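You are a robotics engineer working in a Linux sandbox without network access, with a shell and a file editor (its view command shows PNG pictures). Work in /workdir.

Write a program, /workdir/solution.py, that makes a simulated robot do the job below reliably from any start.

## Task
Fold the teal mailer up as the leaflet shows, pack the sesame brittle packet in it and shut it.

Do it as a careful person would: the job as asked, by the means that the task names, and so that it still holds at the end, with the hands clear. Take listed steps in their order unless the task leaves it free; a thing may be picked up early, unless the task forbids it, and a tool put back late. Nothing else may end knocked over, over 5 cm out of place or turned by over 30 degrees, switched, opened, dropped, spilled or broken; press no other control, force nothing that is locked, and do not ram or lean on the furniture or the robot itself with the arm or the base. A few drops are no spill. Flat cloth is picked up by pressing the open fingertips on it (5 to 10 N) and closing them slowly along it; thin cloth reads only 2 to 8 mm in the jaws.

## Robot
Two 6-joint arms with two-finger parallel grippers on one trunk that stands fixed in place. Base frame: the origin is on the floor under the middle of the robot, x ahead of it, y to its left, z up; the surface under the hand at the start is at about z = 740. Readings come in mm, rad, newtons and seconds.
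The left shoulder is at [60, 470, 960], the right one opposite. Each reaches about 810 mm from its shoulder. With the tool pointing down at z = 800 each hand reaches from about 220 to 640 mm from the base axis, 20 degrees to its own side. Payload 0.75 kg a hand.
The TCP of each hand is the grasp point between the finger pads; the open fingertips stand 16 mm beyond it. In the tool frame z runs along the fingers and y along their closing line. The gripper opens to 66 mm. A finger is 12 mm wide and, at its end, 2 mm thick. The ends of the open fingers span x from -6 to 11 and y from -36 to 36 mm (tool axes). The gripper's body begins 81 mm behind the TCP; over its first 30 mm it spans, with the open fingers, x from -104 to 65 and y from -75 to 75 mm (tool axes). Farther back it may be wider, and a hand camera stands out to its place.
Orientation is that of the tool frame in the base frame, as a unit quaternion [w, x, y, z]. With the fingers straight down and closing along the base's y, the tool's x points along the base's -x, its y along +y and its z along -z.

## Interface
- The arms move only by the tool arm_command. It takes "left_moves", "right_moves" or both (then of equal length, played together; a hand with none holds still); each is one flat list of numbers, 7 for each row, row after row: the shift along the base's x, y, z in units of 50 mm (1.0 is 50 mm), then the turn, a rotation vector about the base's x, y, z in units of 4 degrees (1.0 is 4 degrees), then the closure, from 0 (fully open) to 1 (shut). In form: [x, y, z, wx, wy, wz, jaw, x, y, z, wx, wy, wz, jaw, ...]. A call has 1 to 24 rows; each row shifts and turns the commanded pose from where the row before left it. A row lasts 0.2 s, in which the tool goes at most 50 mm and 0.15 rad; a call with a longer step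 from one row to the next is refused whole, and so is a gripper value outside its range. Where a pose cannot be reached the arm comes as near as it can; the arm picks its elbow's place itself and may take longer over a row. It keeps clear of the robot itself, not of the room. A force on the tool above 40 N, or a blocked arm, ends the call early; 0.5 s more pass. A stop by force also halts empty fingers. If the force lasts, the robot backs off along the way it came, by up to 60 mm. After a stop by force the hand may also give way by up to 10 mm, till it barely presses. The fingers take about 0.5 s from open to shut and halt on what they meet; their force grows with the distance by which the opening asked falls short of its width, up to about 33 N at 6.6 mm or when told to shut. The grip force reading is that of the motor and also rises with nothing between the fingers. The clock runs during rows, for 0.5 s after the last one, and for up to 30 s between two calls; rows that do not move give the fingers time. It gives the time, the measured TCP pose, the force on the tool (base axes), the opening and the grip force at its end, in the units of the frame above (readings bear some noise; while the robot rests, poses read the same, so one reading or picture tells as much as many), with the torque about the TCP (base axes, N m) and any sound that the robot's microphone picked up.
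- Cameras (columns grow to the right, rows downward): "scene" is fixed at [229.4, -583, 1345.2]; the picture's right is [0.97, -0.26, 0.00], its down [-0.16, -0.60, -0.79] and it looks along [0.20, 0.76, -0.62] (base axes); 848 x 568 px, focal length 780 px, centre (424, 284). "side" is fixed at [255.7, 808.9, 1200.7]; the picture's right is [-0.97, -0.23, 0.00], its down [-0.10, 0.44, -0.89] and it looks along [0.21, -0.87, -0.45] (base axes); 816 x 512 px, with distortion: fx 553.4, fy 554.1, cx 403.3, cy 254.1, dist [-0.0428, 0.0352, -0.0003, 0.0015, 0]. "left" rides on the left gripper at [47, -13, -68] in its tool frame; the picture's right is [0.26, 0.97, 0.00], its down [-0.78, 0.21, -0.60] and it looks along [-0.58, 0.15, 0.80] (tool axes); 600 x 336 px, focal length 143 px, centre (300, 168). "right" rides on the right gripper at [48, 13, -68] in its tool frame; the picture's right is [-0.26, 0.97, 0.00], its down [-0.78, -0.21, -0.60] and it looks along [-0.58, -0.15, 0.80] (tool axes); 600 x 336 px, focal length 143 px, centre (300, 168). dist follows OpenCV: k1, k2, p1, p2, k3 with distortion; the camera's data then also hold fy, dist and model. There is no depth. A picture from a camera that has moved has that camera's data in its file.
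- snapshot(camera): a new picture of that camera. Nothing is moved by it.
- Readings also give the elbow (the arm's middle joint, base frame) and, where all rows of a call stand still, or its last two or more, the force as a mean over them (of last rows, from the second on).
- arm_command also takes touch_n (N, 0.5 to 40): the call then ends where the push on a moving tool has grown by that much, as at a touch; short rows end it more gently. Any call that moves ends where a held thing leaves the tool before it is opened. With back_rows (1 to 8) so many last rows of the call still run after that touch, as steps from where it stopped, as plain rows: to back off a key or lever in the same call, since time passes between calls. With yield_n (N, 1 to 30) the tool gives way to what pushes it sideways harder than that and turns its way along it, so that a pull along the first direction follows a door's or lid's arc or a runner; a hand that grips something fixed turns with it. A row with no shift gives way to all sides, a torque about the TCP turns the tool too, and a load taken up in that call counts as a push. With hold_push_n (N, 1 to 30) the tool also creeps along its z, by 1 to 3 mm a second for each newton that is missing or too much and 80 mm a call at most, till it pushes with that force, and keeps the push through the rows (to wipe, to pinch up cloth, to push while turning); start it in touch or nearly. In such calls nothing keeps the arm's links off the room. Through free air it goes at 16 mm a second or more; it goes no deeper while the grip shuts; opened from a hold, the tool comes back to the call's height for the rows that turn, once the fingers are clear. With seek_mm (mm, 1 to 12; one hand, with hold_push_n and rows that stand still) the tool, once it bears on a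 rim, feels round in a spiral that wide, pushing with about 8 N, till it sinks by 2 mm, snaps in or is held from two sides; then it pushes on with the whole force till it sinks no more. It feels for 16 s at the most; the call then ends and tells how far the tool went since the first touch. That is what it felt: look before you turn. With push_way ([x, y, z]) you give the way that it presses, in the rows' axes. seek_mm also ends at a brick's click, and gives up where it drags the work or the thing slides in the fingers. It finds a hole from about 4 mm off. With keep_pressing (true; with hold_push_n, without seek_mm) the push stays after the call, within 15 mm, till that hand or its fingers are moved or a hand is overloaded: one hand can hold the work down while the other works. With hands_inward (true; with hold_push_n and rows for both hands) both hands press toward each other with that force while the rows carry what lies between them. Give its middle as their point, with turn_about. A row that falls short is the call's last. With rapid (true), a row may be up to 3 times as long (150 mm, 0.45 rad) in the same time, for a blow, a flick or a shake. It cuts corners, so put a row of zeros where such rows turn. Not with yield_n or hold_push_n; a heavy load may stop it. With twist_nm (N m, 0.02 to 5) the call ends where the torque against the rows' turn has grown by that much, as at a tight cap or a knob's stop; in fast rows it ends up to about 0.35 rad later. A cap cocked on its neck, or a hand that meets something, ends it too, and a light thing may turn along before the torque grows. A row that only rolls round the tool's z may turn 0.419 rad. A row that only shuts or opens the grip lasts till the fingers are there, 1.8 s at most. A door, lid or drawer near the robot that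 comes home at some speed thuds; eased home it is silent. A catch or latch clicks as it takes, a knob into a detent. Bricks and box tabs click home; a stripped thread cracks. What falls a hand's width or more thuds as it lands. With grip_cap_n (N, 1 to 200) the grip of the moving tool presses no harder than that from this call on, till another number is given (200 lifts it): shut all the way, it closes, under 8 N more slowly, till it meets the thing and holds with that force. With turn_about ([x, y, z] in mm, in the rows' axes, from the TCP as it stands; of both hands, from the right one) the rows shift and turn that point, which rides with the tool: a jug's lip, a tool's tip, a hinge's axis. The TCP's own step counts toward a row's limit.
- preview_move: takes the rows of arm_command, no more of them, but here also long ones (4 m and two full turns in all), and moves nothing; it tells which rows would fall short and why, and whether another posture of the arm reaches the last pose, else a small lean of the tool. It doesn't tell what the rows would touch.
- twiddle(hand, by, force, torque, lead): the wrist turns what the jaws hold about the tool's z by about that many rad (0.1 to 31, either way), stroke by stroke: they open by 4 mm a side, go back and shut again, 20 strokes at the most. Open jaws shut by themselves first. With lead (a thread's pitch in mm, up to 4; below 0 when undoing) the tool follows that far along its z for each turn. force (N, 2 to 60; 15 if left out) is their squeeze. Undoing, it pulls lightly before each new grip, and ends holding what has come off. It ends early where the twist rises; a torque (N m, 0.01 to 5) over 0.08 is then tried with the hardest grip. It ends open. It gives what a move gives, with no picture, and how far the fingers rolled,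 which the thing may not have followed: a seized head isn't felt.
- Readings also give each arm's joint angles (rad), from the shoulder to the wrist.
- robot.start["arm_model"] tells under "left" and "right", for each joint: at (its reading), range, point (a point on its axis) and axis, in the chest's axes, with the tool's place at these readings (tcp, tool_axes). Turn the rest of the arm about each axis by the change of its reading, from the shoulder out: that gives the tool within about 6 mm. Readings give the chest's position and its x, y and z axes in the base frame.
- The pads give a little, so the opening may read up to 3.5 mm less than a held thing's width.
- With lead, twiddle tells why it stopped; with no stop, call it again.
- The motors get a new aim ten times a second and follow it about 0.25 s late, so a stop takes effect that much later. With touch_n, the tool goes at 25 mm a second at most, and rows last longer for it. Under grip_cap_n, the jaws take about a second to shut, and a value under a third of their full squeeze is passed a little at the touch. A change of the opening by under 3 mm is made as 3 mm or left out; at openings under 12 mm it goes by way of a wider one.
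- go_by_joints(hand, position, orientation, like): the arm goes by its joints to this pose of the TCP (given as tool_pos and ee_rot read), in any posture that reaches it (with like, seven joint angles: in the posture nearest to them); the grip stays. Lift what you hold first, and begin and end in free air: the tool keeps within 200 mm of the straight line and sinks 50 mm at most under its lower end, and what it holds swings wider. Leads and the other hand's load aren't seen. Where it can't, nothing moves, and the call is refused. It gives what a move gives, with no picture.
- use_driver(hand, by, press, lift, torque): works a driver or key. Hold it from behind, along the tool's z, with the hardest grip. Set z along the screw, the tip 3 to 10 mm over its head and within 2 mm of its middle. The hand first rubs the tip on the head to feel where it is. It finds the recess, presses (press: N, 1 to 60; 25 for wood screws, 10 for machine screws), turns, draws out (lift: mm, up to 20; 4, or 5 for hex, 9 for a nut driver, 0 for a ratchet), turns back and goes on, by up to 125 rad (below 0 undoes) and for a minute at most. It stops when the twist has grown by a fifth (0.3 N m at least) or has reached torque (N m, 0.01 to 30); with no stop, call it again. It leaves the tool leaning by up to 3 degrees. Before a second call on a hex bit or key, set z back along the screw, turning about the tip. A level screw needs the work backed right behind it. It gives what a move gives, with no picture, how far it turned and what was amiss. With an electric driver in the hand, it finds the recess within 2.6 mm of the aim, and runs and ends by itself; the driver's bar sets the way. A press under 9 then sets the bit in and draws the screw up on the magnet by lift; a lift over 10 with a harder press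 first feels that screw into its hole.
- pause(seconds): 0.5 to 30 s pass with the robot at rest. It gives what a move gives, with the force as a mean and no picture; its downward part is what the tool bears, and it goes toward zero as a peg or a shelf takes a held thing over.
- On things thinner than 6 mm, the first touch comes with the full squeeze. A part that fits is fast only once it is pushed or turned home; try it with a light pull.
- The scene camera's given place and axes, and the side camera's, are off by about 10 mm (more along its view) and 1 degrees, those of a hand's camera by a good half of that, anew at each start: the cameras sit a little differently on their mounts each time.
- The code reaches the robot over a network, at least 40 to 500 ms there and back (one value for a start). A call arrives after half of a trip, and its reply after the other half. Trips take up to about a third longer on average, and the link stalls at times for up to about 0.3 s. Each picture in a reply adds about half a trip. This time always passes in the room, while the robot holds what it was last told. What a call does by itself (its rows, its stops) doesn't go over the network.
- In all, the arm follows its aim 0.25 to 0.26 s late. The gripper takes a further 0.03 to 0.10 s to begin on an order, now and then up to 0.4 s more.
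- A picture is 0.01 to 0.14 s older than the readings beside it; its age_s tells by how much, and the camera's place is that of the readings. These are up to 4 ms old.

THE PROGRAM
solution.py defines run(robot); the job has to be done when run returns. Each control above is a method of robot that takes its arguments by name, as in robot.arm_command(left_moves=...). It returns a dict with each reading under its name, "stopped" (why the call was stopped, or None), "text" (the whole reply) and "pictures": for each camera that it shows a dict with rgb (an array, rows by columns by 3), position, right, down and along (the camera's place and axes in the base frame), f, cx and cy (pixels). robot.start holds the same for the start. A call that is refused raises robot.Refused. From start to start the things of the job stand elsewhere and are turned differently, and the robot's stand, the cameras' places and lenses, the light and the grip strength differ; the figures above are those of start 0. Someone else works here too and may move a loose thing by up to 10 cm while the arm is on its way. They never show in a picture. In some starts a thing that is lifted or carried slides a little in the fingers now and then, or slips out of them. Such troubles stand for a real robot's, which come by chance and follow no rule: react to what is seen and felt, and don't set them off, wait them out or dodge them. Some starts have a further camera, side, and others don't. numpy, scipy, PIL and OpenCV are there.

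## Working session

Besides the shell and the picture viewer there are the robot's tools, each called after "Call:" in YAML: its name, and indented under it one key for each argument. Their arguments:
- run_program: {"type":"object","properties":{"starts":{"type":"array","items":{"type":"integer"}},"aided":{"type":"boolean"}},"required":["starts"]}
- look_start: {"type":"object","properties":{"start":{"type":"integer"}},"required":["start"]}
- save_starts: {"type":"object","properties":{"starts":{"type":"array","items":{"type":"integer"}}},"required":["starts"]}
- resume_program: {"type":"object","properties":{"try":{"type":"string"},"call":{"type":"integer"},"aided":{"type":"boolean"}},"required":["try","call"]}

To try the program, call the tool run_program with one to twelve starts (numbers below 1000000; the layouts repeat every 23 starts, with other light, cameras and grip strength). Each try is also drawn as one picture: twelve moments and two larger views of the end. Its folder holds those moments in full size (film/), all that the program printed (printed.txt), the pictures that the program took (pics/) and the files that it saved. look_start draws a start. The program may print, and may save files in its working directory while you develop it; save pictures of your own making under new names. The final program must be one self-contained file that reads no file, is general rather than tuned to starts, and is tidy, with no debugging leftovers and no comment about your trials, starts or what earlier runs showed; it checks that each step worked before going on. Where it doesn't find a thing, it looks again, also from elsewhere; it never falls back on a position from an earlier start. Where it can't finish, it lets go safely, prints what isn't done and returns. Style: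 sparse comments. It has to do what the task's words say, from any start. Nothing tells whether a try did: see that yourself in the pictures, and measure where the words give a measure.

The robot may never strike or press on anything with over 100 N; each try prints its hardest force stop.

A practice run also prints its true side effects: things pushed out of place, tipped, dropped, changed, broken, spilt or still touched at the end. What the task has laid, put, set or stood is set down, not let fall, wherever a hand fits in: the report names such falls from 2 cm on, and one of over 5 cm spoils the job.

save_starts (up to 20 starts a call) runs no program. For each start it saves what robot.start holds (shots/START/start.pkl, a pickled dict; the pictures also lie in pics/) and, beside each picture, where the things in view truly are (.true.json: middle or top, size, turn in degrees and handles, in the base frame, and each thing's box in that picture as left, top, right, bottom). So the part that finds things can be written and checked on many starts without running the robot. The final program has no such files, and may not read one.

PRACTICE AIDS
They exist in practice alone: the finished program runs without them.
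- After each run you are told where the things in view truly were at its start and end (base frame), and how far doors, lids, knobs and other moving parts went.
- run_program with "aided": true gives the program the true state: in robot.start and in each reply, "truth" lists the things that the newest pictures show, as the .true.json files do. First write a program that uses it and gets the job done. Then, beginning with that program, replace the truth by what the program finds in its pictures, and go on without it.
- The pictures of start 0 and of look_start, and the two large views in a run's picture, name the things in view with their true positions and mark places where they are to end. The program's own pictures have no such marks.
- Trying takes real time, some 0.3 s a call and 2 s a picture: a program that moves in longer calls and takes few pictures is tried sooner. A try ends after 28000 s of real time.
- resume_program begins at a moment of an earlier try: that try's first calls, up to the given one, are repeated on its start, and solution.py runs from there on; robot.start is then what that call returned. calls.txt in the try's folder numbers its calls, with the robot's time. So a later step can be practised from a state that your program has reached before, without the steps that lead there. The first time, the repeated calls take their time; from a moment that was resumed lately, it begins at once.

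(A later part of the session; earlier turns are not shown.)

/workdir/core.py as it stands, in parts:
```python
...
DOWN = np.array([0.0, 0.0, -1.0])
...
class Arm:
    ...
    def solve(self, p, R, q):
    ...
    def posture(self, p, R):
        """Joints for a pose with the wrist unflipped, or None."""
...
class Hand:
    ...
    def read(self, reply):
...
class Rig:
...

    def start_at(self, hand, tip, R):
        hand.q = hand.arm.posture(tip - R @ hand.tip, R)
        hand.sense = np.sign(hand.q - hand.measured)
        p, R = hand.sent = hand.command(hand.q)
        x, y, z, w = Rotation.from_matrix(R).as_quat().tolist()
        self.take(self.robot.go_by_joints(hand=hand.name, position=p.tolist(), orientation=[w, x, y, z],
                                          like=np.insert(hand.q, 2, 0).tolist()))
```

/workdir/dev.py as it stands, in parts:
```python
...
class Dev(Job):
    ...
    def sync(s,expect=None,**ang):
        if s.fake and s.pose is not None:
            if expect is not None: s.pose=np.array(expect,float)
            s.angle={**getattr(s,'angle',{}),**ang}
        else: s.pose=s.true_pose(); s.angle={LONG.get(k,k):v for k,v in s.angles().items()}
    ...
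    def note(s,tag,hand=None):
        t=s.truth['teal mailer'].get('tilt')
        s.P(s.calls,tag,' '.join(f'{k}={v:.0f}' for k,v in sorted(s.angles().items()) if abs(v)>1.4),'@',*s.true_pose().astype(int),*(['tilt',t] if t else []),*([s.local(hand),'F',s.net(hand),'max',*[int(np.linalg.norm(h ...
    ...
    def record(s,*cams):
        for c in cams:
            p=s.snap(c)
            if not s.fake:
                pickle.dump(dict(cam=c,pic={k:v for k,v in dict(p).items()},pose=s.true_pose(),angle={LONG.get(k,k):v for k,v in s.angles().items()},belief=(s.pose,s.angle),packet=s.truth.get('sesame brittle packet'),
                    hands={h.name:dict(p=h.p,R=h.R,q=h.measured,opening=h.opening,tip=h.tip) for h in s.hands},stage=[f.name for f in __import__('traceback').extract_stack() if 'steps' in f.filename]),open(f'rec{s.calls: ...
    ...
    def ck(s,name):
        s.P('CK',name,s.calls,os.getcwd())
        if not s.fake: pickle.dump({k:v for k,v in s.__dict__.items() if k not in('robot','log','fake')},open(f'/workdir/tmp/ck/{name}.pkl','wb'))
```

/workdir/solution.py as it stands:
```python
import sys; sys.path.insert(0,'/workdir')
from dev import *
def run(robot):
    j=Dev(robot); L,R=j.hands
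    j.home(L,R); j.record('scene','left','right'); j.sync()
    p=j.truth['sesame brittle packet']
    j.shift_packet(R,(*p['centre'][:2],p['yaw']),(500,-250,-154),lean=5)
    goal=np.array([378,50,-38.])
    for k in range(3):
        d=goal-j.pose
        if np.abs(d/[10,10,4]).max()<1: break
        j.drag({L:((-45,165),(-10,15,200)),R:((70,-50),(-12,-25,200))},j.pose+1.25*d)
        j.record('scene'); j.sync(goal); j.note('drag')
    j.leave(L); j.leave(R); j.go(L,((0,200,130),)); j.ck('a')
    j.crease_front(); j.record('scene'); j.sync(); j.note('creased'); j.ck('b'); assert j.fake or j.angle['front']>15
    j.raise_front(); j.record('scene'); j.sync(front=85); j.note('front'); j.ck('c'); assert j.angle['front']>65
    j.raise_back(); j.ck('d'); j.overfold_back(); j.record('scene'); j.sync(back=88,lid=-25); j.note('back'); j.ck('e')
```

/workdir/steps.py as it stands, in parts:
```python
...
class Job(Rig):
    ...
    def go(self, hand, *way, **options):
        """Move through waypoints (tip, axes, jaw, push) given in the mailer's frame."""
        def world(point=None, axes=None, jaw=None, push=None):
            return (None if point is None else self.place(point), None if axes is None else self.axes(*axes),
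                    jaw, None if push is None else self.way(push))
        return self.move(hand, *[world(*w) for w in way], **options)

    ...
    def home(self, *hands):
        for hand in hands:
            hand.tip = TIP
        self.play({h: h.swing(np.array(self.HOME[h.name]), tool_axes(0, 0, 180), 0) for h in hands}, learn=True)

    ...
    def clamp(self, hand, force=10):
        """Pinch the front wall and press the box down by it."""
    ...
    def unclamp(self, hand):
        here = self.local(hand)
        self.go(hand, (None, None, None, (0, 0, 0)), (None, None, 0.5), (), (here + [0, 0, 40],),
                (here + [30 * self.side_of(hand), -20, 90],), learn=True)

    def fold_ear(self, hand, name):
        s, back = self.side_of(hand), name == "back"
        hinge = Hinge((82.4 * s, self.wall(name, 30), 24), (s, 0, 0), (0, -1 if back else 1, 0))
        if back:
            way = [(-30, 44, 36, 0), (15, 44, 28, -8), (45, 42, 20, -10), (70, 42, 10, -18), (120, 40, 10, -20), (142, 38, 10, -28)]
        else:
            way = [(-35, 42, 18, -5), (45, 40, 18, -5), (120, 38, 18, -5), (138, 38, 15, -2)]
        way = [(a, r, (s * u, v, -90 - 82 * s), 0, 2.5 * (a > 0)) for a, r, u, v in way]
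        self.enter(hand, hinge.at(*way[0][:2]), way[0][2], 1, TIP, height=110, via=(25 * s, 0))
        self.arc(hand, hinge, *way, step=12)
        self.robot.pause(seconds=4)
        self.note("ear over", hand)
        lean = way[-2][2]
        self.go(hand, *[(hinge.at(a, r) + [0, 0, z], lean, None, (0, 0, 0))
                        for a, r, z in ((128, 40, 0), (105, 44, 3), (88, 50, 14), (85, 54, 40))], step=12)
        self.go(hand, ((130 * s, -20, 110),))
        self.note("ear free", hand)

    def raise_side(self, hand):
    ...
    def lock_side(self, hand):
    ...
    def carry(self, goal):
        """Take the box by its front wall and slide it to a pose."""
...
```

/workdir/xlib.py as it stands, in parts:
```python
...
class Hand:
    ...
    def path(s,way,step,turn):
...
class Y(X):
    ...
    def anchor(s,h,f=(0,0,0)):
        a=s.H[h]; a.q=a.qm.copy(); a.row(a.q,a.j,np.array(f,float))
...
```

View /workdir/runs/040_start19/film.png

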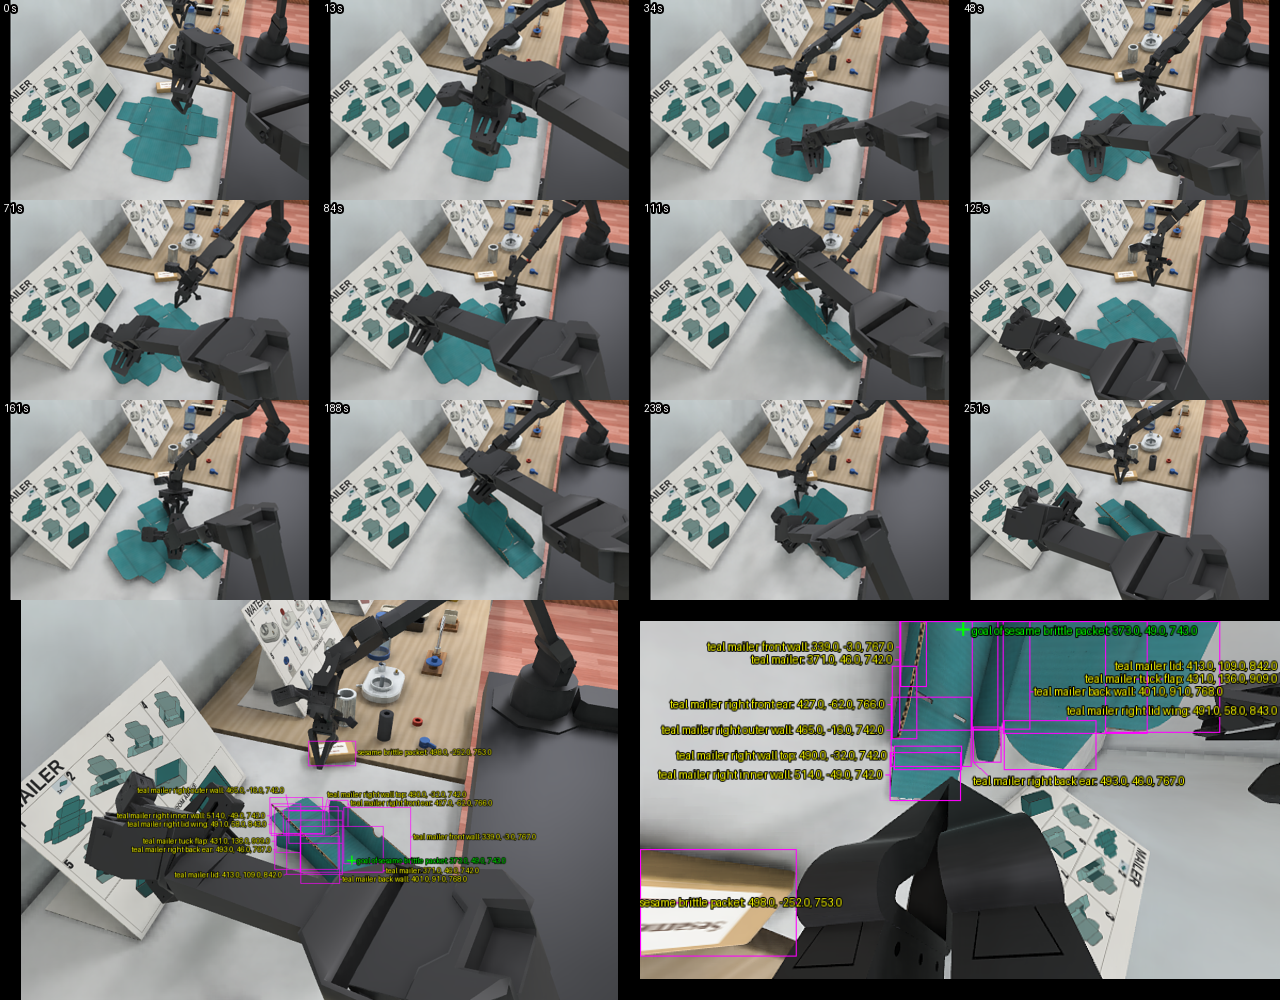

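```bash
cd /workdir && python3 -c "
import numpy as np
d=np.loadtxt('runs/040_start19/strain.txt')
a=d[:,2:5];b=d[:,5:8]
for i in range(3): print(np.polyfit(a[:,i],b[:,i],1).round(2), np.std(a[:,i]-b[:,i]).round(2), np.std(a[:,i]).round(2))
np.set_printoptions(precision=1,suppress=True,linewidth=200)
for r in d:
    if r[1]==0 and 56<r[0]<66: print(r)
"; cat dry.py; cat dp.py; cat scan.py; cat tmp/s.py
```

```text
[ 0.39 -3.23] 8.85 8.87
[ 0.24 -0.62] 11.25 11.64
[ 0.69 -3.2 ] 9.59 15.49
[ 58.    0.    1.7  -0.3  -5.9  -3.2   2.   -4.8   2.5  -1.4   2.5  -0.8  20.   -9.1 -20.   -2.3  12.1  10.9   0.4  -3.1  -7.9  -3.9   3.5]
[ 59.    0.    1.2  -0.7  -1.4  -9.    1.4 -11.5   3.4  -0.3   6.8  -0.8  20.   -9.1 -20.   -2.3  12.1  12.4  -9.5  -1.9 -13.    3.9   4.9]
[ 60.    0.    0.6  -4.2  10.2  -6.3   0.6  -7.3   3.8  -0.4   3.8  -0.8  20.   -9.1 -20.   -2.3  12.1   5.1   1.8  -5.6 -18.3  16.2  15.6]
[ 61.    0.   -8.3 -14.3 -10.8  -6.7  -9.6  -2.4   0.4   8.    2.8  -0.8  20.   -9.1 -20.   -2.3  12.1   5.4   8.8 -19.9  -9.5  -7.8   8.4]
[ 62.    0.   -5.1 -15.7   4.9  -8.9  -8.2  -0.5   6.2   4.3  -1.3  -0.8  20.   -9.1 -20.   -2.3  12.1   9.4   9.4  -9.6  -1.4 -16.5  -1.1]
[ 63.    0.    5.   -0.3  -6.7  10.1   0.2   5.8 -11.3   2.7   1.2  -0.8  20.   -9.1 -20.   -2.3  12.1   8.7   8.7  -1.2  -0.4 -11.4  -4.6]
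[ 64.    0.    0.7  -2.8 -10.5  -3.8   0.9  -5.    2.7  -0.6   2.6  -0.8  20.   -9.1 -20.   -2.3  12.1   9.7   9.5  -4.7  -1.9 -11.4  -1.7]
[ 65.    0.    7.5  -3.9  10.5  -9.8  -0.3  -1.4  13.   -4.1  -5.5  -0.8  20.   -9.1 -20.   -2.3  12.1   5.7  12.7  -6.5   2.8  -3.7 -12. ]
import traceback,sys,os,pickle,json,runpy,numpy as np
sys.path.insert(0,'/workdir')
from xlib import *
class Fake:
    class Refused(Exception): pass
    def __init__(s,n):
        s.start=pickle.load(open(f'/workdir/shots/{n}/start.pkl','rb')); T={}
        for c in ['scene','side','left','right']:
            for t in json.load(open(f'/workdir/shots/{n}/pics/000_{c}.true.json'))['things']: T[t['name']]=t
        s.start['truth']=list(T.values()); s.A={h:Arm(s.start,h) for h in H}
        s.p={h:np.array(s.start[h+'_tool_pos']) for h in H}; s.R={h:quat(s.start[h+'_ee_rot']) for h in H}
        s.qc={h:s.A[h].q0.copy() for h in H}; s.q={h:s.A[h].q0.copy() for h in H}; s.n=0; s.j={h:0 for h in H}
    def restore(s,x):
        for a in x.hands:
            h=a.name; s.p[h],s.R[h]=a.sent; s.qc[h]=a.q.copy(); s.q[h]=a.measured.copy(); s.j[h]=a.jaw
        s.start['truth']=list(x.truth.values()); s.n=x.calls
    def lag(s,h):
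        P=s.A[h].fk(s.q[h],True)[3]; r=np.hypot(*(P[4]-P[1])[:2]); b=np.array([0,-.055*r,-5.5,2,0,1.5])/1000; d=np.array([2.8,9+.024*r,7.3,3.5,4.7,3.5])/1000
        return np.clip(s.q[h],s.qc[h]-b-d,s.qc[h]-b+d)
    def check(s):
        from hull import clash
        for k,v in clash(s.A,s.q,s.j).items():
            if v<s.worst.get(k,8): s.worst[k]=v
        import scan,hull
        j=s.job; key=(tuple(j.pose),tuple(j.angle.items()))
        if getattr(s,'key',None)!=key: s.key=key; s.M=scan.mailer(j.pose,j.angle,[n for n in scan.GR if n not in('lid','tuck','wing-','wing+')])
        for h in s.moving:
            q=np.degrees(s.q[h]); m={'q5':(abs(q[4]),19),'j6':(175-abs(q[5]),14),'q1':(70-q[1],15)}
            if j.angle.get('back',0)>40:
                P=hull.cloud(s.A[h],s.q[h],s.j[h])[0]; P=P[np.linalg.norm(P-s.A[h].fk(s.q[h])[0],axis=1)>45]; m['lid']=(s.M.query(P,distance_upper_bound=20)[0].min(),10)
            for k,(v,lim) in m.items():
                if v<s.worst.get(h+' '+k,lim): s.worst[h+' '+k]=v
    def state(s):
        r=dict(s.start); s.n+=1; r['text']=''; r['stopped']=None
        for h in H:
            p,R=s.A[h].fk(s.q[h]); o=33*(1-s.j[h]); low=min((p+R@[x,y,16])[2] for x in (0,11) for y in (-o,o))
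            p[2]+=max(0,740-low); q=Rot.from_matrix(R).as_quat()
            r[h+'_tool_pos']=list(p); r[h+'_ee_rot']=[q[3],*q[:3]]; r[h+'_joint angles']=list(np.insert(s.q[h],2,0)); r[h+'_opening']=2*o
        return r
    def arm_command(s,**k):
        s.worst={}; s.moving=[h for h in H if h+'_moves' in k]; n=len(k.get('left_moves') or k['right_moves'])//7; assert n<=24
        for i in range(n):
            for h in H:
                if h+'_moves' not in k: continue
                w=np.reshape(k[h+'_moves'],(-1,7))[i]
                assert np.linalg.norm(w[:3])<=1 and np.linalg.norm(w[3:6])*D(4)<=.15 and 0<=w[6]<=1
                s.p[h]=s.p[h]+w[:3]*50; s.R[h]=rv(w[3:6]*D(4))@s.R[h]; s.j[h]=w[6]
                s.qc[h],e=s.A[h].ik(s.p[h],s.R[h],s.qc[h])
                if e>1 or abs(s.qc[h][4])<.12: s.worst[h+' ik/sing']=s.qc[h][4]
                s.q[h]=s.lag(h)
            s.check()
        if s.worst: s.say([f'{f.name}:{f.lineno}' for f in traceback.extract_stack() if 'steps' in f.filename or 'solution' in f.filename][:2],s.worst)
        return s.state()
    said={}
    def say(s,where,w):
        d=s.said.setdefault(' '.join(where),{})
        for k,v in w.items(): d[k]=min(d.get(k,99),round(float(v)))
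    def snapshot(s,camera): s.n+=1; return {'pictures':s.start['pictures'],'truth':s.start['truth']}
    def go_by_joints(s,hand,position,orientation,like):
        s.p[hand]=np.array(position); s.R[hand]=quat(orientation); s.qc[hand]=s.q[hand]=np.array(like)[J6]; return s.state()
    def pause(s,seconds): return s.state()
    def preview_move(s,**k): return {"text":""}
if __name__=='__main__':
    os.makedirs('/workdir/tmp/dry',exist_ok=True); os.chdir('/workdir/tmp/dry')
    f=Fake(int(sys.argv[1])); 
    try: runpy.run_path('/workdir/solution.py')['run'](f); print('dry ok',f.n)
    except Exception as e: print('FAIL',repr(e),[f'{x.name}:{x.lineno}' for x in traceback.extract_tb(e.__traceback__)][3:])
    for k,v in f.said.items(): print(k,str(v).replace("'",""))
import sys; sys.path.insert(0,'/workdir')
from scan import *
from hull import box
from functools import lru_cache
HP={j:np.vstack([fingers(j),BODY]) for j in (0,.25,.4,.5,.75,1)}
def hand_pts(point,axes,jaw,tip):
    R=tool_axes(*axes); P=(HP[jaw]-tip)@R.T; return P+point,np.linalg.norm(P,axis=1)
def kin(h,pose,point,axes,tip):
    Z=about_z(pose[2]); R=Z@tool_axes(*axes); t=np.array([*pose[:2],740])+Z@point; a=A[h]; p=t-R@tip
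    heading=np.arctan2(*(p-a.points[0])[1::-1])-np.arctan2(*(a.p0-a.points[0])[1::-1]); r=a.range.copy(); a.range[5]=-9,9
    q,m=a.solve(p,R,np.array([a.q0[0]+heading*a.axes[0,2],.6,1.2,0,1.3,0])); a.range[:]=r
    if m>1 or abs(q[3])>2 or q[4]<.15: return None
    q[5]=np.radians(wrap(np.degrees(q[5]))); P=a.chain(q)[3]; H=BODY@R.T+p; L=np.vstack([np.linspace(P[2],P[4],12),np.linspace(P[4],p-R[:,2]*190,3)])
    d=lambda a:np.hypot(np.maximum(a[:,0]-177,0),np.maximum(a[:,2]-833,0)).min()
    easel=(600+(H[:,2]-740)*.3-H[:,0]).min()
    q=np.degrees(q); return q,dict(q5=q[4]-8,j6=(175-abs(q[5])),q1=(66-q[1])*1.2,room=min(d(H)-15,d(L)-50),easel=easel+10),(L-[*pose[:2],740])@Z
def plan(h,poses,stations,LU,LV,CAM,other=None,near=28,cap=22,show=True):
    """stations: (point,jaw,tip,angles,skip)"""
    layers=[]
    if other: O=[config(HANDS[1-HANDS.index(h)],p,*other) for p in poses]; O=[(cKDTree((o['H']-[*p[:2],740])@about_z(p[2])),(o['L']-[*p[:2],740])@about_z(p[2])) for o,p in zip(O,poses)]
    for point,jaw,tip,ang,skip in stations:
        M=mailer((0,0,0),ang,skip); lay={}
        for a in itertools.product(LU,LV,CAM):
            P,d=hand_pts(np.array(point,float),a,jaw,tip); m={'table':P[d>60,2].min()-5}
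            if m['table']<3: continue
            far=d>near; m['box']=((M.query(P[far]+[0,0,740],distance_upper_bound=40)[0]-1)*np.clip(80/d[far],1,2.5)).min()
            if m['box']<3: continue
            if other: m['hand']=O[0][0].query(P,distance_upper_bound=50)[0].min()-6
            if min(m.values())<2: continue
            Q=[]
            for i,p in enumerate(poses):
                k=kin(h,p,np.array(point,float),a,tip)
                if k is None: break
                Q.append(k[0])
                if other: k[1]['arm']=min(O[i][0].query(k[2])[0].min()-35,cKDTree(P).query(O[i][1])[0].min()-35,cKDTree(k[2]).query(O[i][1])[0].min()-70)
                for n,v in k[1].items(): m[n]=min(m.get(n,99),v)
            else: lay[a]=(min(m.values()),m,np.array(Q))
        layers.append(lay)
    best={a:(min(v[0],cap),min(v[0],cap),[a]) for a,v in layers[0].items()}
    for k in range(1,len(layers)):
        new={}
        for a,v in layers[k].items():
            c=[(min(s,v[0]),t+min(v[0],cap)-.03*(abs(a[0]-b[0])+abs(a[1]-b[1])+abs(wrap(a[2]-b[2]))),p+[a]) for b,(s,t,p) in best.items()
               if abs(a[0]-b[0])<=12 and abs(a[1]-b[1])<=12 and abs(wrap(a[2]-b[2]))<=31 and np.abs(v[2]-layers[k-1][b][2]).max()<70]
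            if c: new[a]=max(c,key=lambda x:x[0]+.05*x[1])
        best=new
        if not best: print('dead at',k,[len(l) for l in layers]); return
    s,t,p=max(best.values(),key=lambda x:x[0]+.05*x[1]); print(h,'margin %.0f'%s)
    for k,a in enumerate(p):
        m=layers[k][a][1]; print('  ',np.round(stations[k][0]),a,{n:int(v) for n,v in m.items() if v<cap-2})
    return p
def fixed(h,poses,points,LU,LV,CAM,states,jaw=1,tip=TIP,others=(),up=60,top=5,near=25):
    Ms=[mailer((0,0,0),a,sk) for a,sk in states]; out=[]
    O=[hand_pts(np.array(p,float),a,j,TIP)[0] for p,a,j in others]; O=cKDTree(np.vstack(O)) if O else None
    for pt in points:
        pt=np.array(pt,float)
        for a in itertools.product(LU,LV,CAM):
            P,d=hand_pts(pt,a,jaw,tip); m={'table':P[d>60,2].min()-5}
            if m['table']<5: continue
            far=d>near; m['box']=min(((M.query(P[far]+[0,0,740],distance_upper_bound=40)[0]-1)*np.clip(80/d[far],1,2)).min() for M in Ms)
            if O: m['hand']=O.query(P,distance_upper_bound=50)[0].min()-6
            if min(m.values())<3: continue
            for p,z in itertools.product(poses,(0,up)):
                k=kin(h,p,pt+[0,0,z],a,tip)
                if k is None: break
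                for n,v in k[1].items(): m[n]=min(m.get(n,99),v)
            else: out.append((min(m.values())+.03*sum(np.minimum(list(m.values()),25)),pt,a,{n:int(v) for n,v in m.items() if v<22}))
    for o in sorted(out,key=lambda o:-o[0])[:top]: print(o[1:])
import sys,pickle,itertools; sys.path.insert(0,'/workdir')
from steps import *
from hull import fingers,BODY,cKDTree
import vis
np.set_printoptions(precision=0,suppress=True,linewidth=200)
S=pickle.load(open('/workdir/shots/19/start.pkl','rb')); A={h:Arm(S,h) for h in HANDS}
GR={}
for n,(_,_,_,p) in vis.PANELS.items():
    g=np.stack(np.meshgrid(np.arange(-203,203,5.),np.arange(-110,262,5.)),-1).reshape(-1,2); g=g[vis.inside(p,g)]
    GR[n]=np.vstack([np.c_[g,0*g[:,0]],vis.RIMS[n][0]])
FLAT=['base','outer-','outer+','top-','top+','inner-','inner+']; BACK=['back','lid','tuck','wing-','wing+','bear-','bear+']
def mailer(pose,ang,skip=()):
    ang={**{k[:-1]+s:v for k,v in ang.items() if k[-1]=='*' for s in '+-'},**ang}
    return cKDTree(np.vstack([GR[n]@R.T+t for n,(R,t) in vis.frames(pose,ang).items() if n not in skip]))
def config(h,pose,point,axes,jaw=1,tip=TIP):
    Z=about_z(pose[2]); R=Z@tool_axes(*axes); t=np.array([*pose[:2],740])+Z@point; q=A[h].posture(t-R@tip,R)
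    if q is None: return None
    p,R,J,P=A[h].chain(q); H=np.vstack([fingers(jaw),BODY])@R.T+p
    L=np.vstack([np.linspace(P[2],P[4],16),np.linspace(P[4],p-R[:,2]*190,3)])
    d=lambda a:np.hypot(np.maximum(a[:,0]-177,0),np.maximum(a[:,2]-833,0)).min()
    l=(H-[*pose[:2],740])@Z; k=(np.abs(l[:,0])<np.interp(l[:,2],[0,53,55,77,101,137,153,206,207],[133,133,77,105,119,119,75,70,0]))
    return dict(q=q,vmax=l[k,1].max() if k.any() else -99,H=H,L=L,far=H[np.linalg.norm(H-t,axis=1)>30],room=min(d(H)-15,d(L)-50,H[-len(BODY):,2].min()-745),
                joint=min(np.degrees(q[4]),(175-abs(np.degrees(q[5])))/2,np.degrees(A[h].range[2,1]-q[2])/2))
def gap(a,b):
    ta,tb=cKDTree(a['H']),cKDTree(b['H'])
    return min(ta.query(b['H'],distance_upper_bound=80)[0].min()-8,ta.query(b['L'])[0].min()-35,tb.query(a['L'])[0].min()-35,cKDTree(a['L']).query(b['L'])[0].min()-70)
def show(C,M):
    for k in ('joint','room','vmax'): print(k,np.array([c[k] if c else -99 for c in C]))
    print('mailer',np.array([m.query(c['far'])[0].min() if c else -99 for c,m in zip(C,M)]))
def holders(h,pose,C,M,points,lu,lv,cams=range(-180,180,30),top=6,lid=True):
    o=[]
    for pt,a in itertools.product(points,itertools.product(lu,lv,cams)):
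        c=config(h,pose,(*pt,3)[:3],a); c2=c and config(h,pose,(*pt[:2],100),a)
        if not c2: continue
        r=[min(c['joint'],c2['joint']),c['room'],min(m.query(c['far'])[0].min() for m in M)*1.5,65-c['vmax'] if lid else 99]
        if min(r)>-1: r.append(min(gap(c,w) for w in C if w)); o.append((min(r),sum(np.minimum(r,30)),pt,a,np.array(r)))
    for x in sorted(o,key=lambda x:-x[0]-.1*x[1])[:top]: print(x[2:])
import sys; sys.path.insert(0,'/workdir')
from dp import *
st=[({'front':85,'back':b,'lid':l},FLAT) for b,l in ((30,30),(60,30),(75,30),(90,25),(105,25),(120,25),(135,20),(150,8),(150,-25),(120,-25))]
fixed('right',[(378,50,-38),(388,60,-35),(370,20,-42)],[(u,v,3) for u in (125,137) for v in (-30,-10)],range(20,51,6),range(-44,-10,8),range(-180,180,20),st)
```

```bash
cd /workdir && python3 -c "
import numpy as np
d=np.loadtxt('runs/040_start19/strain.txt')
np.set_printoptions(precision=0,suppress=True,linewidth=200)
last=None
for r in d:
    if r[1]==0 and r[0]<60:
        k=r[2:8].round(0).tolist()
        if k!=last: print(int(r[0]),r[2:5],r[5:8],r[8:11],r[11:17],r[17:])
        last=k
"; head -30 runs/040_start19/calls.txt | cut -c1-150
```

```text
1 [-1.  3. -0.] [-4.  4. -4.] [ 6. -6.  4.] [0. 0. 0. 0. 0. 0.] [-1. 23. 13. -5. -5. -2.]
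5 [-1.  2.  0.] [-3.  4. -2.] [ 6. -6.  1.] [-1. 18. 11.  0. -4. -2.] [ 2. 26.  8. -5. -3.  1.]
6 [-0.  1.  0.] [-3.  3. -2.] [ 6. -5.  1.] [-1. 18. 11.  0. -4. -2.] [ 2. 26.  7. -5. -3.  1.]
8 [-0.  1.  0.] [-3.  3. -1.] [ 4. -4.  0.] [-1. 18. 11.  0. -4. -2.] [ 2. 28.  7. -5. -4.  1.]
9 [-0.  1. -0.] [-2.  2. -0.] [ 4. -3. -0.] [-1. 18. 11.  0. -4. -2.] [ 4. 30.  6. -7. -4.  3.]
11 [-0.  1. -0.] [-2.  2. -1.] [ 4. -4.  0.] [-1. 18. 11.  0. -4. -2.] [ 4. 30.  6. -7. -4.  1.]
13 [-0.  1. -1.] [-2.  1. -1.] [ 3. -2. -0.] [-1. 18. 11.  0. -4. -2.] [ 5. 31.  6. -8. -4.  2.]
14 [-1. -1. -9.] [-2.  3. -5.] [ 1. -2.  4.] [-1. 18. 11.  0. -4. -2.] [ -1.  11. -21.   9.   6. -11.]
15 [ 0. -1. -8.] [-4.  4. -6.] [ 2. -2.  4.] [-1. 18. 11.  0. -4. -2.] [ -5.  10. -26.  24.  12. -33.]
17 [ 4. -4. -4.] [ 6. -5.  4.] [-6.  5.  3.] [ -1.  20. -10.  19.   5. -20.] [ -5.   6. -16.  -3.   1.  -3.]
18 [ 4. -4. -4.] [ 3. -2.  1.] [-4.  4.  4.] [ -1.  20. -10.  19.   5. -20.] [ -6.   5. -14.   3.   1.  -9.]
19 [ 3. -3. -4.] [ 3. -2.  1.] [-4.  3.  4.] [ -1.  20. -10.  19.   5. -20.] [ -6.   4. -13.  -1.   3.  -4.]
21 [ 3. -3. -4.] [ 2. -0. -1.] [-3.  2.  4.] [ -1.  20. -10.  19.   5. -20.] [ -6.   4. -12.  -1.   2.  -5.]
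22 [ -2.   2. -11.] [-5.  5. -8.] [-0. -0.  7.] [ -1.  20. -10.  19.   5. -20.] [ -4.   3. -14.   4.   2.  -8.]
23 [ -6.   5. -13.] [-16.  15. -18.] [ 9. -8.  8.] [ -1.  20. -10.  19.   5. -20.] [ -1.  -1.   1.   5.  -2. -10.]
24 [ -6.   5. -13.] [-16.  15. -17.] [ 9. -8.  8.] [ -1.  20. -10.  19.   5. -20.] [ -1.  -1.   1.   5.  -2. -10.]
25 [ -6.   5. -13.] [-16.  13. -16.] [ 9. -8.  7.] [ -1.  20. -10.  19.   5. -20.] [ -1.  -1.   1.   6.  -2. -13.]
26 [16.  2. -7.] [8. 0. 1.] [-10.   3.   6.] [ -1.  20. -10.  19.   5. -20.] [-17.  22. -50. -16.  30.   0.]
27 [ 6.  3. -7.] [7. 1. 1.] [-11.   3.   7.] [ -1.  20. -10.  19.   5. -20.] [ -6.   3.  -8. -10.   5.   0.]
28 [ 7. -5. 14.] [ 3. -4.  8.] [ 0.  2. -6.] [ -1.  20. -10.  19.   5. -20.] [ -2.   4.   4. -11.  -2.   7.]
30 [ 6. -5. 12.] [ 4. -2.  7.] [-1.  0. -5.] [ -1.  20. -10.  19.   5. -20.] [  5.   8.   2. -41.  -3.  32.]
31 [ 1. -1. -8.] [-3.  1. -4.] [1. 0. 4.] [ -1.  20. -10.  19.   5. -20.] [  3.   9. -10. -42.   4.  40.]
33 [ 3. -3. -6.] [ 3. -1. -0.] [-3.  3.  4.] [ -1.  20. -18. -15.   8.  12.] [  1.   9. -10.  -5.   3.  -2.]
34 [ 3. -2. -5.] [ 0. -0. -1.] [-1.  2.  3.] [ -1.  20. -18. -15.   8.  12.] [  1.   8. -10.  -8.   6.   1.]
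35 [ 3. -2. -5.] [ 1. -0. -1.] [-1.  1.  2.] [ -1.  20. -18. -15.   8.  12.] [  1.   8. -10.  -8.   7.   1.]
37 [ 3. -2. -5.] [ 1. -1. -1.] [-2.  2.  3.] [ -1.  20. -18. -15.   8.  12.] [  0.   8. -10.  -5.   6.  -2.]
38 [ 1.  1. -7.] [-1.  2. -3.] [-1.  0.  4.] [ -1.  20. -18. -15.   8.  12.] [  1.  -6. -10.  -4.  -3.   6.]
39 [  2.   1. -10.] [-4.  3. -8.] [-1.  1.  9.] [ -1.  20. -18. -15.   8.  12.] [  2.   2. -11.  -4. -12.  10.]
40 [ -4.   4. -12.] [-18.   8. -18.] [10. -5.  9.] [ -1.  20. -18. -15.   8.  12.] [ 3. -1.  1. -9. -4.  5.]
41 [ -4.   4. -12.] [-18.   9. -17.] [10. -6.  8.] [ -1.  20. -18. -15.   8.  12.] [  4.  -1.  -0. -13.  -3.   7.]
42 [ -4.   3. -12.] [-16.  10. -16.] [ 9. -7.  8.] [ -1.  20. -18. -15.   8.  12.] [  4.  -1.  -1. -13.  -3.   7.]
43 [ 5.  4. -8.] [ 6.  2. -2.] [-8.  1.  7.] [ -1.  20. -18. -15.   8.  12.] [ 3.  0.  0. -5. -3.  2.]
44 [ 8. -3. 13.] [ 4. -2.  7.] [-1.  0. -6.] [ -1.  20. -18. -15.   8.  12.] [  7.   5.  11.  -6. -11.   0.]
46 [ 5. -1. 13.] [ 3. -1.  8.] [-1. -0. -6.] [ -1.  20. -18. -15.   8.  12.] [ 7.  5. 12. -2. -4. -5.]
47 [ 5. -1. 11.] [-1.  0.  3.] [ 3. -2. -5.] [ -1.  20.  -9. -16.   5.   8.] [ 7.  8. 14. -0. -8. -4.]
48 [ 5. -1. -3.] [ 7. -2.  5.] [-10.   5.   0.] [ -1.  20.  -9. -16.   5.   8.] [ 6.  5. -3.  1. -3. -5.]
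49 [ 3. -0. -4.] [ 7. -0.  4.] [-9.  3.  0.] [ -1.  20.  -9. -16.   5.   8.] [ 6.  3.  1.  2. -4. -5.]
50 [ 3. -0. -4.] [ 6. -1.  5.] [-8.  3. -1.] [ -1.  20.  -9. -16.   5.   8.] [ 7.  3.  3.  2. -5. -5.]
52 [ 3. -0. -4.] [ 6. -1.  4.] [-8.  3.  0.] [ -1.  20.  -9. -16.   5.   8.] [ 7.  2.  4.  2. -5. -5.]
53 [ 3. -0. -4.] [ 5. -1.  3.] [-7.  3.  1.] [ -1.  20.  -9. -16.   5.   8.] [ 7.  2.  4.  3. -5. -5.]
54 [ 3. -0. -4.] [ 5. -1.  4.] [-7.  3. -0.] [ -1.  20.  -9. -16.   5.   8.] [ 7.  1.  5.  3. -5. -5.]
55 [ 3. -1. -2.] [ 9. -0.  6.] [-13.   3.  -0.] [ -1.  20.  -9. -16.   5.   8.] [ 8. -1.  4. -4. -9. -5.]
56 [ 0. -1. -6.] [-4.  1. -5.] [ 2. -1.  3.] [ -1.  20.  -9. -16.   5.   8.] [11.  1. -0. -6. -9.  5.]
58 [ 2. -0. -6.] [-3.  2. -5.] [ 2. -1.  2.] [ -1.  20.  -9. -20.  -2.  12.] [11.  0. -3. -8. -4.  4.]
59 [ 1. -1. -1.] [ -9.   1. -12.] [ 3. -0.  7.] [ -1.  20.  -9. -20.  -2.  12.] [ 12. -10.  -2. -13.   4.   5.]
1 2.3 s arm_command
2 2.4 s snapshot
3 2.7 s snapshot
4 3.0 s snapshot
5 5.8 s arm_command
6 7.5 s arm_command
7 9.3 s arm_command
8 12.6 s arm_command
9 16.7 s arm_command
10 17.9 s arm_command
11 19.2 s arm_command
12 20.4 s arm_command
13 23.1 s arm_command
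14 25.7 s arm_command
15 27.4 s arm_command
16 27.6 s snapshot
17 28.9 s arm_command
18 30.9 s arm_command
19 32.6 s arm_command
20 32.7 s snapshot
21 34.0 s arm_command
22 35.3 s arm_command
23 36.6 s arm_command
24 37.8 s arm_command
25 39.1 s arm_command
26 44.8 s arm_command
27 46.1 s arm_command
28 48.2 s arm_command
29 48.3 s snapshot
30 50.5 s arm_command
```

```bash
cd /workdir && python3 - <<'E'
s=open('core.py').read()
s=s.replace('''    def start_at(self, hand, tip, R):
        hand.q = hand.arm.posture(tip - R @ hand.tip, R)
        hand.sense = np.sign(hand.q - hand.measured)
''','''    def anchor(self, hand, rise=12):
        """Rise a little by an absolute move, after which the commanded pose is known exactly."""
        hand.q = hand.arm.solve(hand.p - DOWN * rise, hand.R, hand.measured)[0]
        hand.sense, hand.push = np.sign(hand.q - hand.measured), np.zeros(3)
''')
open('core.py','w').write(s)
E
cat > solution.py <<'E'
import sys; sys.path.insert(0,'/workdir')
from dev import *
def run(robot):
    j=Dev(robot,'e'); L,R=j.hands
    for h in j.hands: h.bias*=0; j.anchor(h)
    j.go(L,((-40,200,260),)); j.home(L)
    j.carry(np.array([388,40,-90.])); j.record('scene'); j.sync((388,40,-90)); j.note('P2'); j.ck('f')
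    j.clamp(L); j.fold_ear(R,'front'); j.fold_ear(R,'back'); j.unclamp(L); j.record('scene'); j.sync(); j.ck('g')
    j.clamp(R); j.fold_ear(L,'front'); j.fold_ear(L,'back'); j.record('scene'); j.sync(); j.ck('h')
    j.raise_side(L); j.record('scene'); j.sync(); j.ck('i')
    j.lock_side(L); j.unclamp(R); j.record('scene'); j.sync(); j.ck('j')
E
python3 dry.py 19
```

```text
dry ok 204
run:7 carry:294 {right lid: 0}
run:8 fold_ear:214 {right lid: 3}
run:8 fold_ear:215 {right lid: 1, right j6: 11}
run:8 fold_ear:219 {right j6: 11}
run:9 fold_ear:214 {left lid: 3}
run:9 fold_ear:215 {left lid: 1, left j6: 5}
run:9 fold_ear:219 {left j6: 5}
```

Call:
resume_program:
  try: "040_start19"
  call: 126
  aided: true

```text
start 19: the program crashed; ended at 356 s after 48 calls; force stops 1, the hardest at 40 N; side effects: gift mailer front is still touched; gift mailer left back ear is still touched; picture: runs/041_start19/film.png
truly, at the start (base frame, mm): teal mailer middle [420.0, -13.0, 741.0], turned 4.0 degrees; sesame brittle packet middle [466.0, -183.0, 753.0], turned -156.0 degrees; teal mailer inside top [420.0, -9.0, 743.0], turned 4.0 degrees; pleated sleeve middle [505.0, -400.0, 782.0], turned 90.0 degrees; carbon cartridge middle [395.0, -365.0, 776.0], turned 90.0 degrees; teal mailer left lid wing middle [315.0, 141.0, 741.0], turned to 0.0 degrees (shut 90.0, open 0.0); teal mailer left back ear middle [309.0, 59.0, 741.0], turned to 0.0 degrees (shut 90.0, open 0.0); teal mailer lid middle [409.0, 146.0, 741.0], turned to -0.0 degrees (shut 90.0, open 0.0); teal mailer back wall middle [414.0, 67.0, 741.0], turned to -0.0 degrees (shut 90.0, open 0.0); teal mailer tuck flap middle [404.0, 221.0, 741.0], turned to -0.0 degrees (shut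 90.0, open 0.0); teal mailer left outer wall middle [308.0, -21.0, 741.0], turned to -0.0 degrees (shut 90.0, open 0.0); teal mailer left wall top middle [278.0, -23.0, 741.0], turned to 0.0 degrees (shut 90.0, open 0.0); teal mailer left inner wall middle [249.0, -25.0, 741.0], turned to 0.0 degrees (shut 90.0, open 0.0); teal mailer right lid wing middle [502.0, 154.0, 741.0], turned to 0.0 degrees (shut 90.0, open 0.0); teal mailer right back ear middle [520.0, 73.0, 741.0], turned to 0.0 degrees (shut 90.0, open 0.0); filter lever middle [286.0, -360.0, 749.0], turned -120.0 degrees
truly, at the end (base frame, mm): teal mailer middle [378.0, 36.0, 742.0], turned -92.0 degrees; sesame brittle packet middle [498.0, -252.0, 753.0], turned -153.0 degrees; teal mailer inside top [382.0, 36.0, 743.0], turned -92.0 degrees; teal mailer left back ear middle [424.0, 140.0, 765.0], turned to 12.2 degrees (shut 90.0, open 0.0); teal mailer right front ear middle [345.0, -43.0, 766.0], turned to 97.0 degrees (shut 90.0, open 0.0); teal mailer front wall middle [324.0, 37.0, 768.0], turned to 91.2 degrees (shut 90.0, open 0.0); teal mailer left wall top middle [381.0, 178.0, 742.0], turned to 1.6 degrees (shut 90.0, open 0.0); teal mailer left outer wall middle [381.0, 149.0, 742.0], turned to -0.4 degrees (shut 90.0, open 0.0); teal mailer left inner wall middle [382.0, 208.0, 742.0], turned to -0.0 degrees (shut 90.0, open 0.0); teal mailer left lid wing middle [439.0, 128.0, 845.0], turned to 0.2 degrees (shut 90.0, open 0.0); teal mailer left front ear middle [350.0, 117.0, 766.0], turned to 94.2 degrees (shut 90.0, open 0.0); teal mailer right outer wall middle [375.0, -76.0, 742.0], turned to 0.3 degrees (shut 90.0, open 0.0); teal mailer back wall middle [426.0, 35.0,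 768.0], turned to 101.8 degrees (shut 90.0, open 0.0); teal mailer right wall top middle [374.0, -106.0, 742.0], turned to 1.0 degrees (shut 90.0, open 0.0); teal mailer right back ear middle [437.0, -67.0, 769.0], turned to -34.7 degrees (shut 90.0, open 0.0); teal mailer lid middle [436.0, 34.0, 844.0], turned to -28.7 degrees (shut 90.0, open 0.0)
truly, parts that move: teal mailer left lid wing turns from 90 (shut) to 0 (open) degrees: 0 at the start, 0 to 0.2 on the way, 0.2 at the end; teal mailer left back ear turns from 90 (shut) to 0 (open) degrees: 0 at the start, -63.2 to 12.2 on the way, 12.2 at the end; teal mailer lid turns from 90 (shut) to 0 (open) degrees: -0 at the start, -60.6 to 25 on the way, -28.7 at the end; teal mailer back wall turns from 90 (shut) to 0 (open) degrees: -0 at the start, -0.8 to 157.6 on the way, 101.8 at the end; teal mailer tuck flap turns from 90 (shut) to 0 (open) degrees: -0 at the start, -4.2 to 6.4 on the way, -0.9 at the end; teal mailer left outer wall turns from 90 (shut) to 0 (open) degrees: -0 at the start, -0.6 to 3 on the way, -0.4 at the end; teal mailer left wall top turns from 90 (shut) to 0 (open) degrees: 0 at the start, 0 to 1.7 on the way, 1.6 at the end; teal mailer left inner wall turns from 90 (shut) to 0 (open) degrees: 0 at the start, 0 to 0 on the way, -0 at the end
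Traceback (most recent call last):
  File "solution.py", line 9, in run
    j.clamp(R); j.fold_ear(L,'front'); j.fold_ear(L,'back'); j.record('scene'); j.sync(); j.ck('h')
                                       ~~~~~~~~~~^^^^^^^^^^
  File "/workdir/steps.py", line 215, in fold_ear
    self.arc(hand, hinge, *way, step=12)
    ~~~~~~~~^^^^^^^^^^^^^^^^^^^^^^^^^^^^
  File "/workdir/steps.py", line 82, in arc
    return self.go(hand, *[(hinge.at(a, r), lean, None, hinge.force(a, inward, around))
           ~~~~~~~^^^^^^^^^^^^^^^^^^^^^^^^^^^^^^^^^^^^^^^^^^^^^^^^^^^^^^^^^^^^^^^^^^^^^
  File "/workdir/steps.py", line 50, in go
    return self.move(hand, *[world(*w) for w in way], **options)
           ~~~~~~~~~^^^^^^^^^^^^^^^^^^^^^^^^^^^^^^^^^^^^^^^^^^^^
  File "/workdir/core.py", line 227, in move
    return self.play({hand: hand.line(way, step)}, **options)
           ~~~~~~~~~^^^^^^^^^^^^^^^^^^^^^^^^^^^^^^^^^^^^^^^^^
  File "/workdir/core.py", line 220, in play
    raise Trouble(reply["stopped"] or "an arm fell short")
core.Trouble: stopped in row 18 (left hand): the force on the tool passed its limit at 40 N (the readings are from after the stop); the commanded pose is now the measured one
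```

```bash
cd /workdir && ./lg 190
```

```text
135 carried B=88 F=89 be+=-34 be-=-34 lid=-28 @ 381 40 -89 tilt 1 [ 15.  -61.   35.9] F [-12   9  -4] max 4 15
137 P2 B=88 F=82 be+=-34 be-=-34 lid=-28 @ 381 40 -89
CK f 137 /workdir/runs/041_start19
142 clamped B=87 F=89 be+=-34 be-=-34 lid=-28 @ 379 40 -89 [-36.6 -59.1  36.2] F [ 2 -1 12] max 12 7
147 ear over B=87 F=89 be+=-34 be-=-34 fe+=167 lid=-28 @ 379 40 -89 [ 52.2 -34.6  24.6] F [11 -6  3] max 13 13
149 ear free B=87 F=89 be+=-34 be-=-34 fe+=97 lid=-28 @ 379 40 -89 [128.3 -20.5 109.2] F [-9  8 -3] max 16 12
154 ear over B=86 F=89 be+=-35 be-=-34 fe+=97 lid=-28 @ 379 41 -89 [48.8 35.  26.5] F [10 -5  3] max 14 11
156 ear free B=86 F=89 be+=-35 be-=-34 fe+=97 lid=-28 @ 379 41 -89 [127.1 -19.3 110.1] F [-10   6  -4] max 15 12
CK g 158 /workdir/runs/041_start19
163 clamped B=85 F=89 be+=-35 be-=-34 fe+=97 lid=-28 @ 375 41 -89 [ 34.7 -57.8  36.3] F [ 2 -2 14] max 6 14
168 ear over B=85 F=89 be+=-35 be-=-34 fe+=97 fe-=162 lid=-28 @ 375 41 -89 [-54.4 -33.5  24.3] F [-7 -4  4] max 9 17
170 ear free B=85 F=89 be+=-35 be-=-34 fe+=97 fe-=94 lid=-28 @ 375 41 -89 [-130.2  -20.1  109.8] F [ 6  6 -3] max 8 17
  > 174 ['stops so far: 1, the hardest at 40 N', 'stopped in row 18 (left hand): the force on the tool passed its limit at 40 N (the readings are from after the stop); the commanded pose is 
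```

```bash
cd /workdir && python3 - <<'E'
s=open('steps.py').read()
s=s.replace("way = [(-30, 44, 36, 0), (15, 44, 28, -8),","way = [(-62, 50, 36, 0), (-35, 42, 36, 0), (15, 42, 28, -8),")
open('steps.py','w').write(s)
E
cat > solution.py <<'E'
import sys; sys.path.insert(0,'/workdir')
from dev import *
def run(robot):
    j=Dev(robot,'f'); L,R=j.hands
    j.clamp(L); j.fold_ear(R,'front'); j.fold_ear(R,'back'); j.unclamp(L); j.record('scene'); j.sync(); j.ck('g')
    j.clamp(R); j.fold_ear(L,'front'); j.fold_ear(L,'back'); j.record('scene'); j.sync(); j.ck('h')
    j.raise_side(L); j.record('scene'); j.sync(); j.ck('i')
    j.lock_side(L); j.unclamp(R); j.record('scene'); j.sync(); j.ck('j')
E
python3 dry.py 19
```

```text
dry ok 206
run:5 fold_ear:214 {right lid: 1}
run:5 fold_ear:215 {right lid: 1, right j6: 11}
run:5 fold_ear:219 {right j6: 11}
run:6 fold_ear:215 {left q5: 18, left lid: 1, left j6: 2}
run:6 fold_ear:214 {left lid: 1}
run:6 fold_ear:219 {left j6: 2}
```

Call:
resume_program:
  try: "041_start19"
  call: 137
  aided: true

```text
start 19: the program crashed; ended at 395 s after 54 calls; force stops 1, the hardest at 40 N; side effects: gift mailer front is still touched; picture: runs/042_start19/film.png
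truly, at the start (base frame, mm): teal mailer middle [420.0, -13.0, 741.0], turned 4.0 degrees; sesame brittle packet middle [466.0, -183.0, 753.0], turned -156.0 degrees; teal mailer inside top [420.0, -9.0, 743.0], turned 4.0 degrees; pleated sleeve middle [505.0, -400.0, 782.0], turned 90.0 degrees; carbon cartridge middle [395.0, -365.0, 776.0], turned 90.0 degrees; teal mailer left lid wing middle [315.0, 141.0, 741.0], turned to 0.0 degrees (shut 90.0, open 0.0); teal mailer left back ear middle [309.0, 59.0, 741.0], turned to 0.0 degrees (shut 90.0, open 0.0); teal mailer lid middle [409.0, 146.0, 741.0], turned to -0.0 degrees (shut 90.0, open 0.0); teal mailer back wall middle [414.0, 67.0, 741.0], turned to -0.0 degrees (shut 90.0, open 0.0); teal mailer tuck flap middle [404.0, 221.0, 741.0], turned to -0.0 degrees (shut 90.0, open 0.0); teal mailer left outer wall middle [308.0, -21.0, 741.0], turned to -0.0 degrees (shut 90.0, open 0.0); teal mailer left wall top middle [278.0, -23.0, 741.0], turned to 0.0 degrees (shut 90.0, open 0.0); teal mailer left inner wall middle [249.0, -25.0, 741.0], turned to 0.0 degrees (shut 90.0, open 0.0); teal mailer right lid wing middle [502.0, 154.0, 741.0], turned to 0.0 degrees (shut 90.0, open 0.0); teal mailer right back ear middle [520.0, 73.0, 741.0], turned to 0.0 degrees (shut 90.0, open 0.0); filter lever middle [286.0, -360.0, 749.0], turned -120.0 degrees
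truly, at the end (base frame, mm): teal mailer middle [376.0, 35.0, 742.0], turned -90.0 degrees; sesame brittle packet middle [498.0, -252.0, 753.0], turned -153.0 degrees; teal mailer inside top [380.0, 35.0, 743.0], turned -90.0 degrees; teal mailer right front ear middle [346.0, -45.0, 766.0], turned to 98.0 degrees (shut 90.0, open 0.0); teal mailer left inner wall middle [375.0, 206.0, 748.0], turned to 11.1 degrees (shut 90.0, open 0.0); teal mailer front wall middle [322.0, 34.0, 768.0], turned to 91.0 degrees (shut 90.0, open 0.0); teal mailer left wall top middle [375.0, 177.0, 742.0], turned to 0.3 degrees (shut 90.0, open 0.0); teal mailer left outer wall middle [375.0, 147.0, 742.0], turned to 0.6 degrees (shut 90.0, open 0.0); teal mailer left front ear middle [345.0, 115.0, 766.0], turned to 94.3 degrees (shut 90.0, open 0.0); teal mailer right outer wall middle [377.0, -78.0, 742.0], turned to 0.1 degrees (shut 90.0, open 0.0); teal mailer right back ear middle [411.0, -48.0, 770.0], turned to 89.3 degrees (shut 90.0, open 0.0); teal mailer left back ear middle [410.0, 118.0, 770.0], turned to 88.3 degrees (shut 90.0, open 0.0); teal mailer right wall top middle [377.0, -108.0, 742.0], turned to 1.0 degrees (shut 90.0, open 0.0); teal mailer back wall middle [434.0, 35.0, 768.0], turned to 80.8 degrees (shut 90.0, open 0.0); teal mailer left lid wing middle [473.0, 129.0, 834.0], turned to 0.2 degrees (shut 90.0, open 0.0); teal mailer right inner wall middle [377.0, -137.0, 742.0], turned to -0.1 degrees (shut 90.0, open 0.0)
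truly, parts that move: teal mailer left lid wing turns from 90 (shut) to 0 (open) degrees: 0 at the start, 0 to 0.2 on the way, 0.2 at the end; teal mailer left back ear turns from 90 (shut) to 0 (open) degrees: 0 at the start, -34.4 to 152.5 on the way, 88.3 at the end; teal mailer lid turns from 90 (shut) to 0 (open) degrees: -0 at the start, -33.2 to -0 on the way, -32.8 at the end; teal mailer back wall turns from 90 (shut) to 0 (open) degrees: -0 at the start, -0 to 92.4 on the way, 80.8 at the end; teal mailer tuck flap turns from 90 (shut) to 0 (open) degrees: -0 at the start, -0.9 to -0 on the way, -0.9 at the end; teal mailer left outer wall turns from 90 (shut) to 0 (open) degrees: -0 at the start, -0.1 to 0.6 on the way, 0.6 at the end; teal mailer left wall top turns from 90 (shut) to 0 (open) degrees: 0 at the start, 0 to 10.5 on the way, 0.3 at the end; teal mailer left inner wall turns from 90 (shut) to 0 (open) degrees: 0 at the start, 0 to 15.2 on the way, 11.1 at the end
Traceback (most recent call last):
  File "solution.py", line 7, in run
    j.raise_side(L); j.record('scene'); j.sync(); j.ck('i')
    ~~~~~~~~~~~~^^^
  File "/workdir/steps.py", line 233, in raise_side
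    self.arc(hand, foot, (25, r - 31, 14, 4, 2.3), step=6)
    ~~~~~~~~^^^^^^^^^^^^^^^^^^^^^^^^^^^^^^^^^^^^^^^^^^^^^^
  File "/workdir/steps.py", line 82, in arc
    return self.go(hand, *[(hinge.at(a, r), lean, None, hinge.force(a, inward, around))
           ~~~~~~~^^^^^^^^^^^^^^^^^^^^^^^^^^^^^^^^^^^^^^^^^^^^^^^^^^^^^^^^^^^^^^^^^^^^^
  File "/workdir/steps.py", line 50, in go
    return self.move(hand, *[world(*w) for w in way], **options)
           ~~~~~~~~~^^^^^^^^^^^^^^^^^^^^^^^^^^^^^^^^^^^^^^^^^^^^
  File "/workdir/core.py", line 227, in move
    return self.play({hand: hand.line(way, step)}, **options)
           ~~~~~~~~~^^^^^^^^^^^^^^^^^^^^^^^^^^^^^^^^^^^^^^^^^
  File "/workdir/core.py", line 220, in play
    raise Trouble(reply["stopped"] or "an arm fell short")
core.Trouble: stopped in row 4 (left hand): the force on the tool passed its limit at 40 N (the readings are from after the stop); the commanded pose is now the measured one
```

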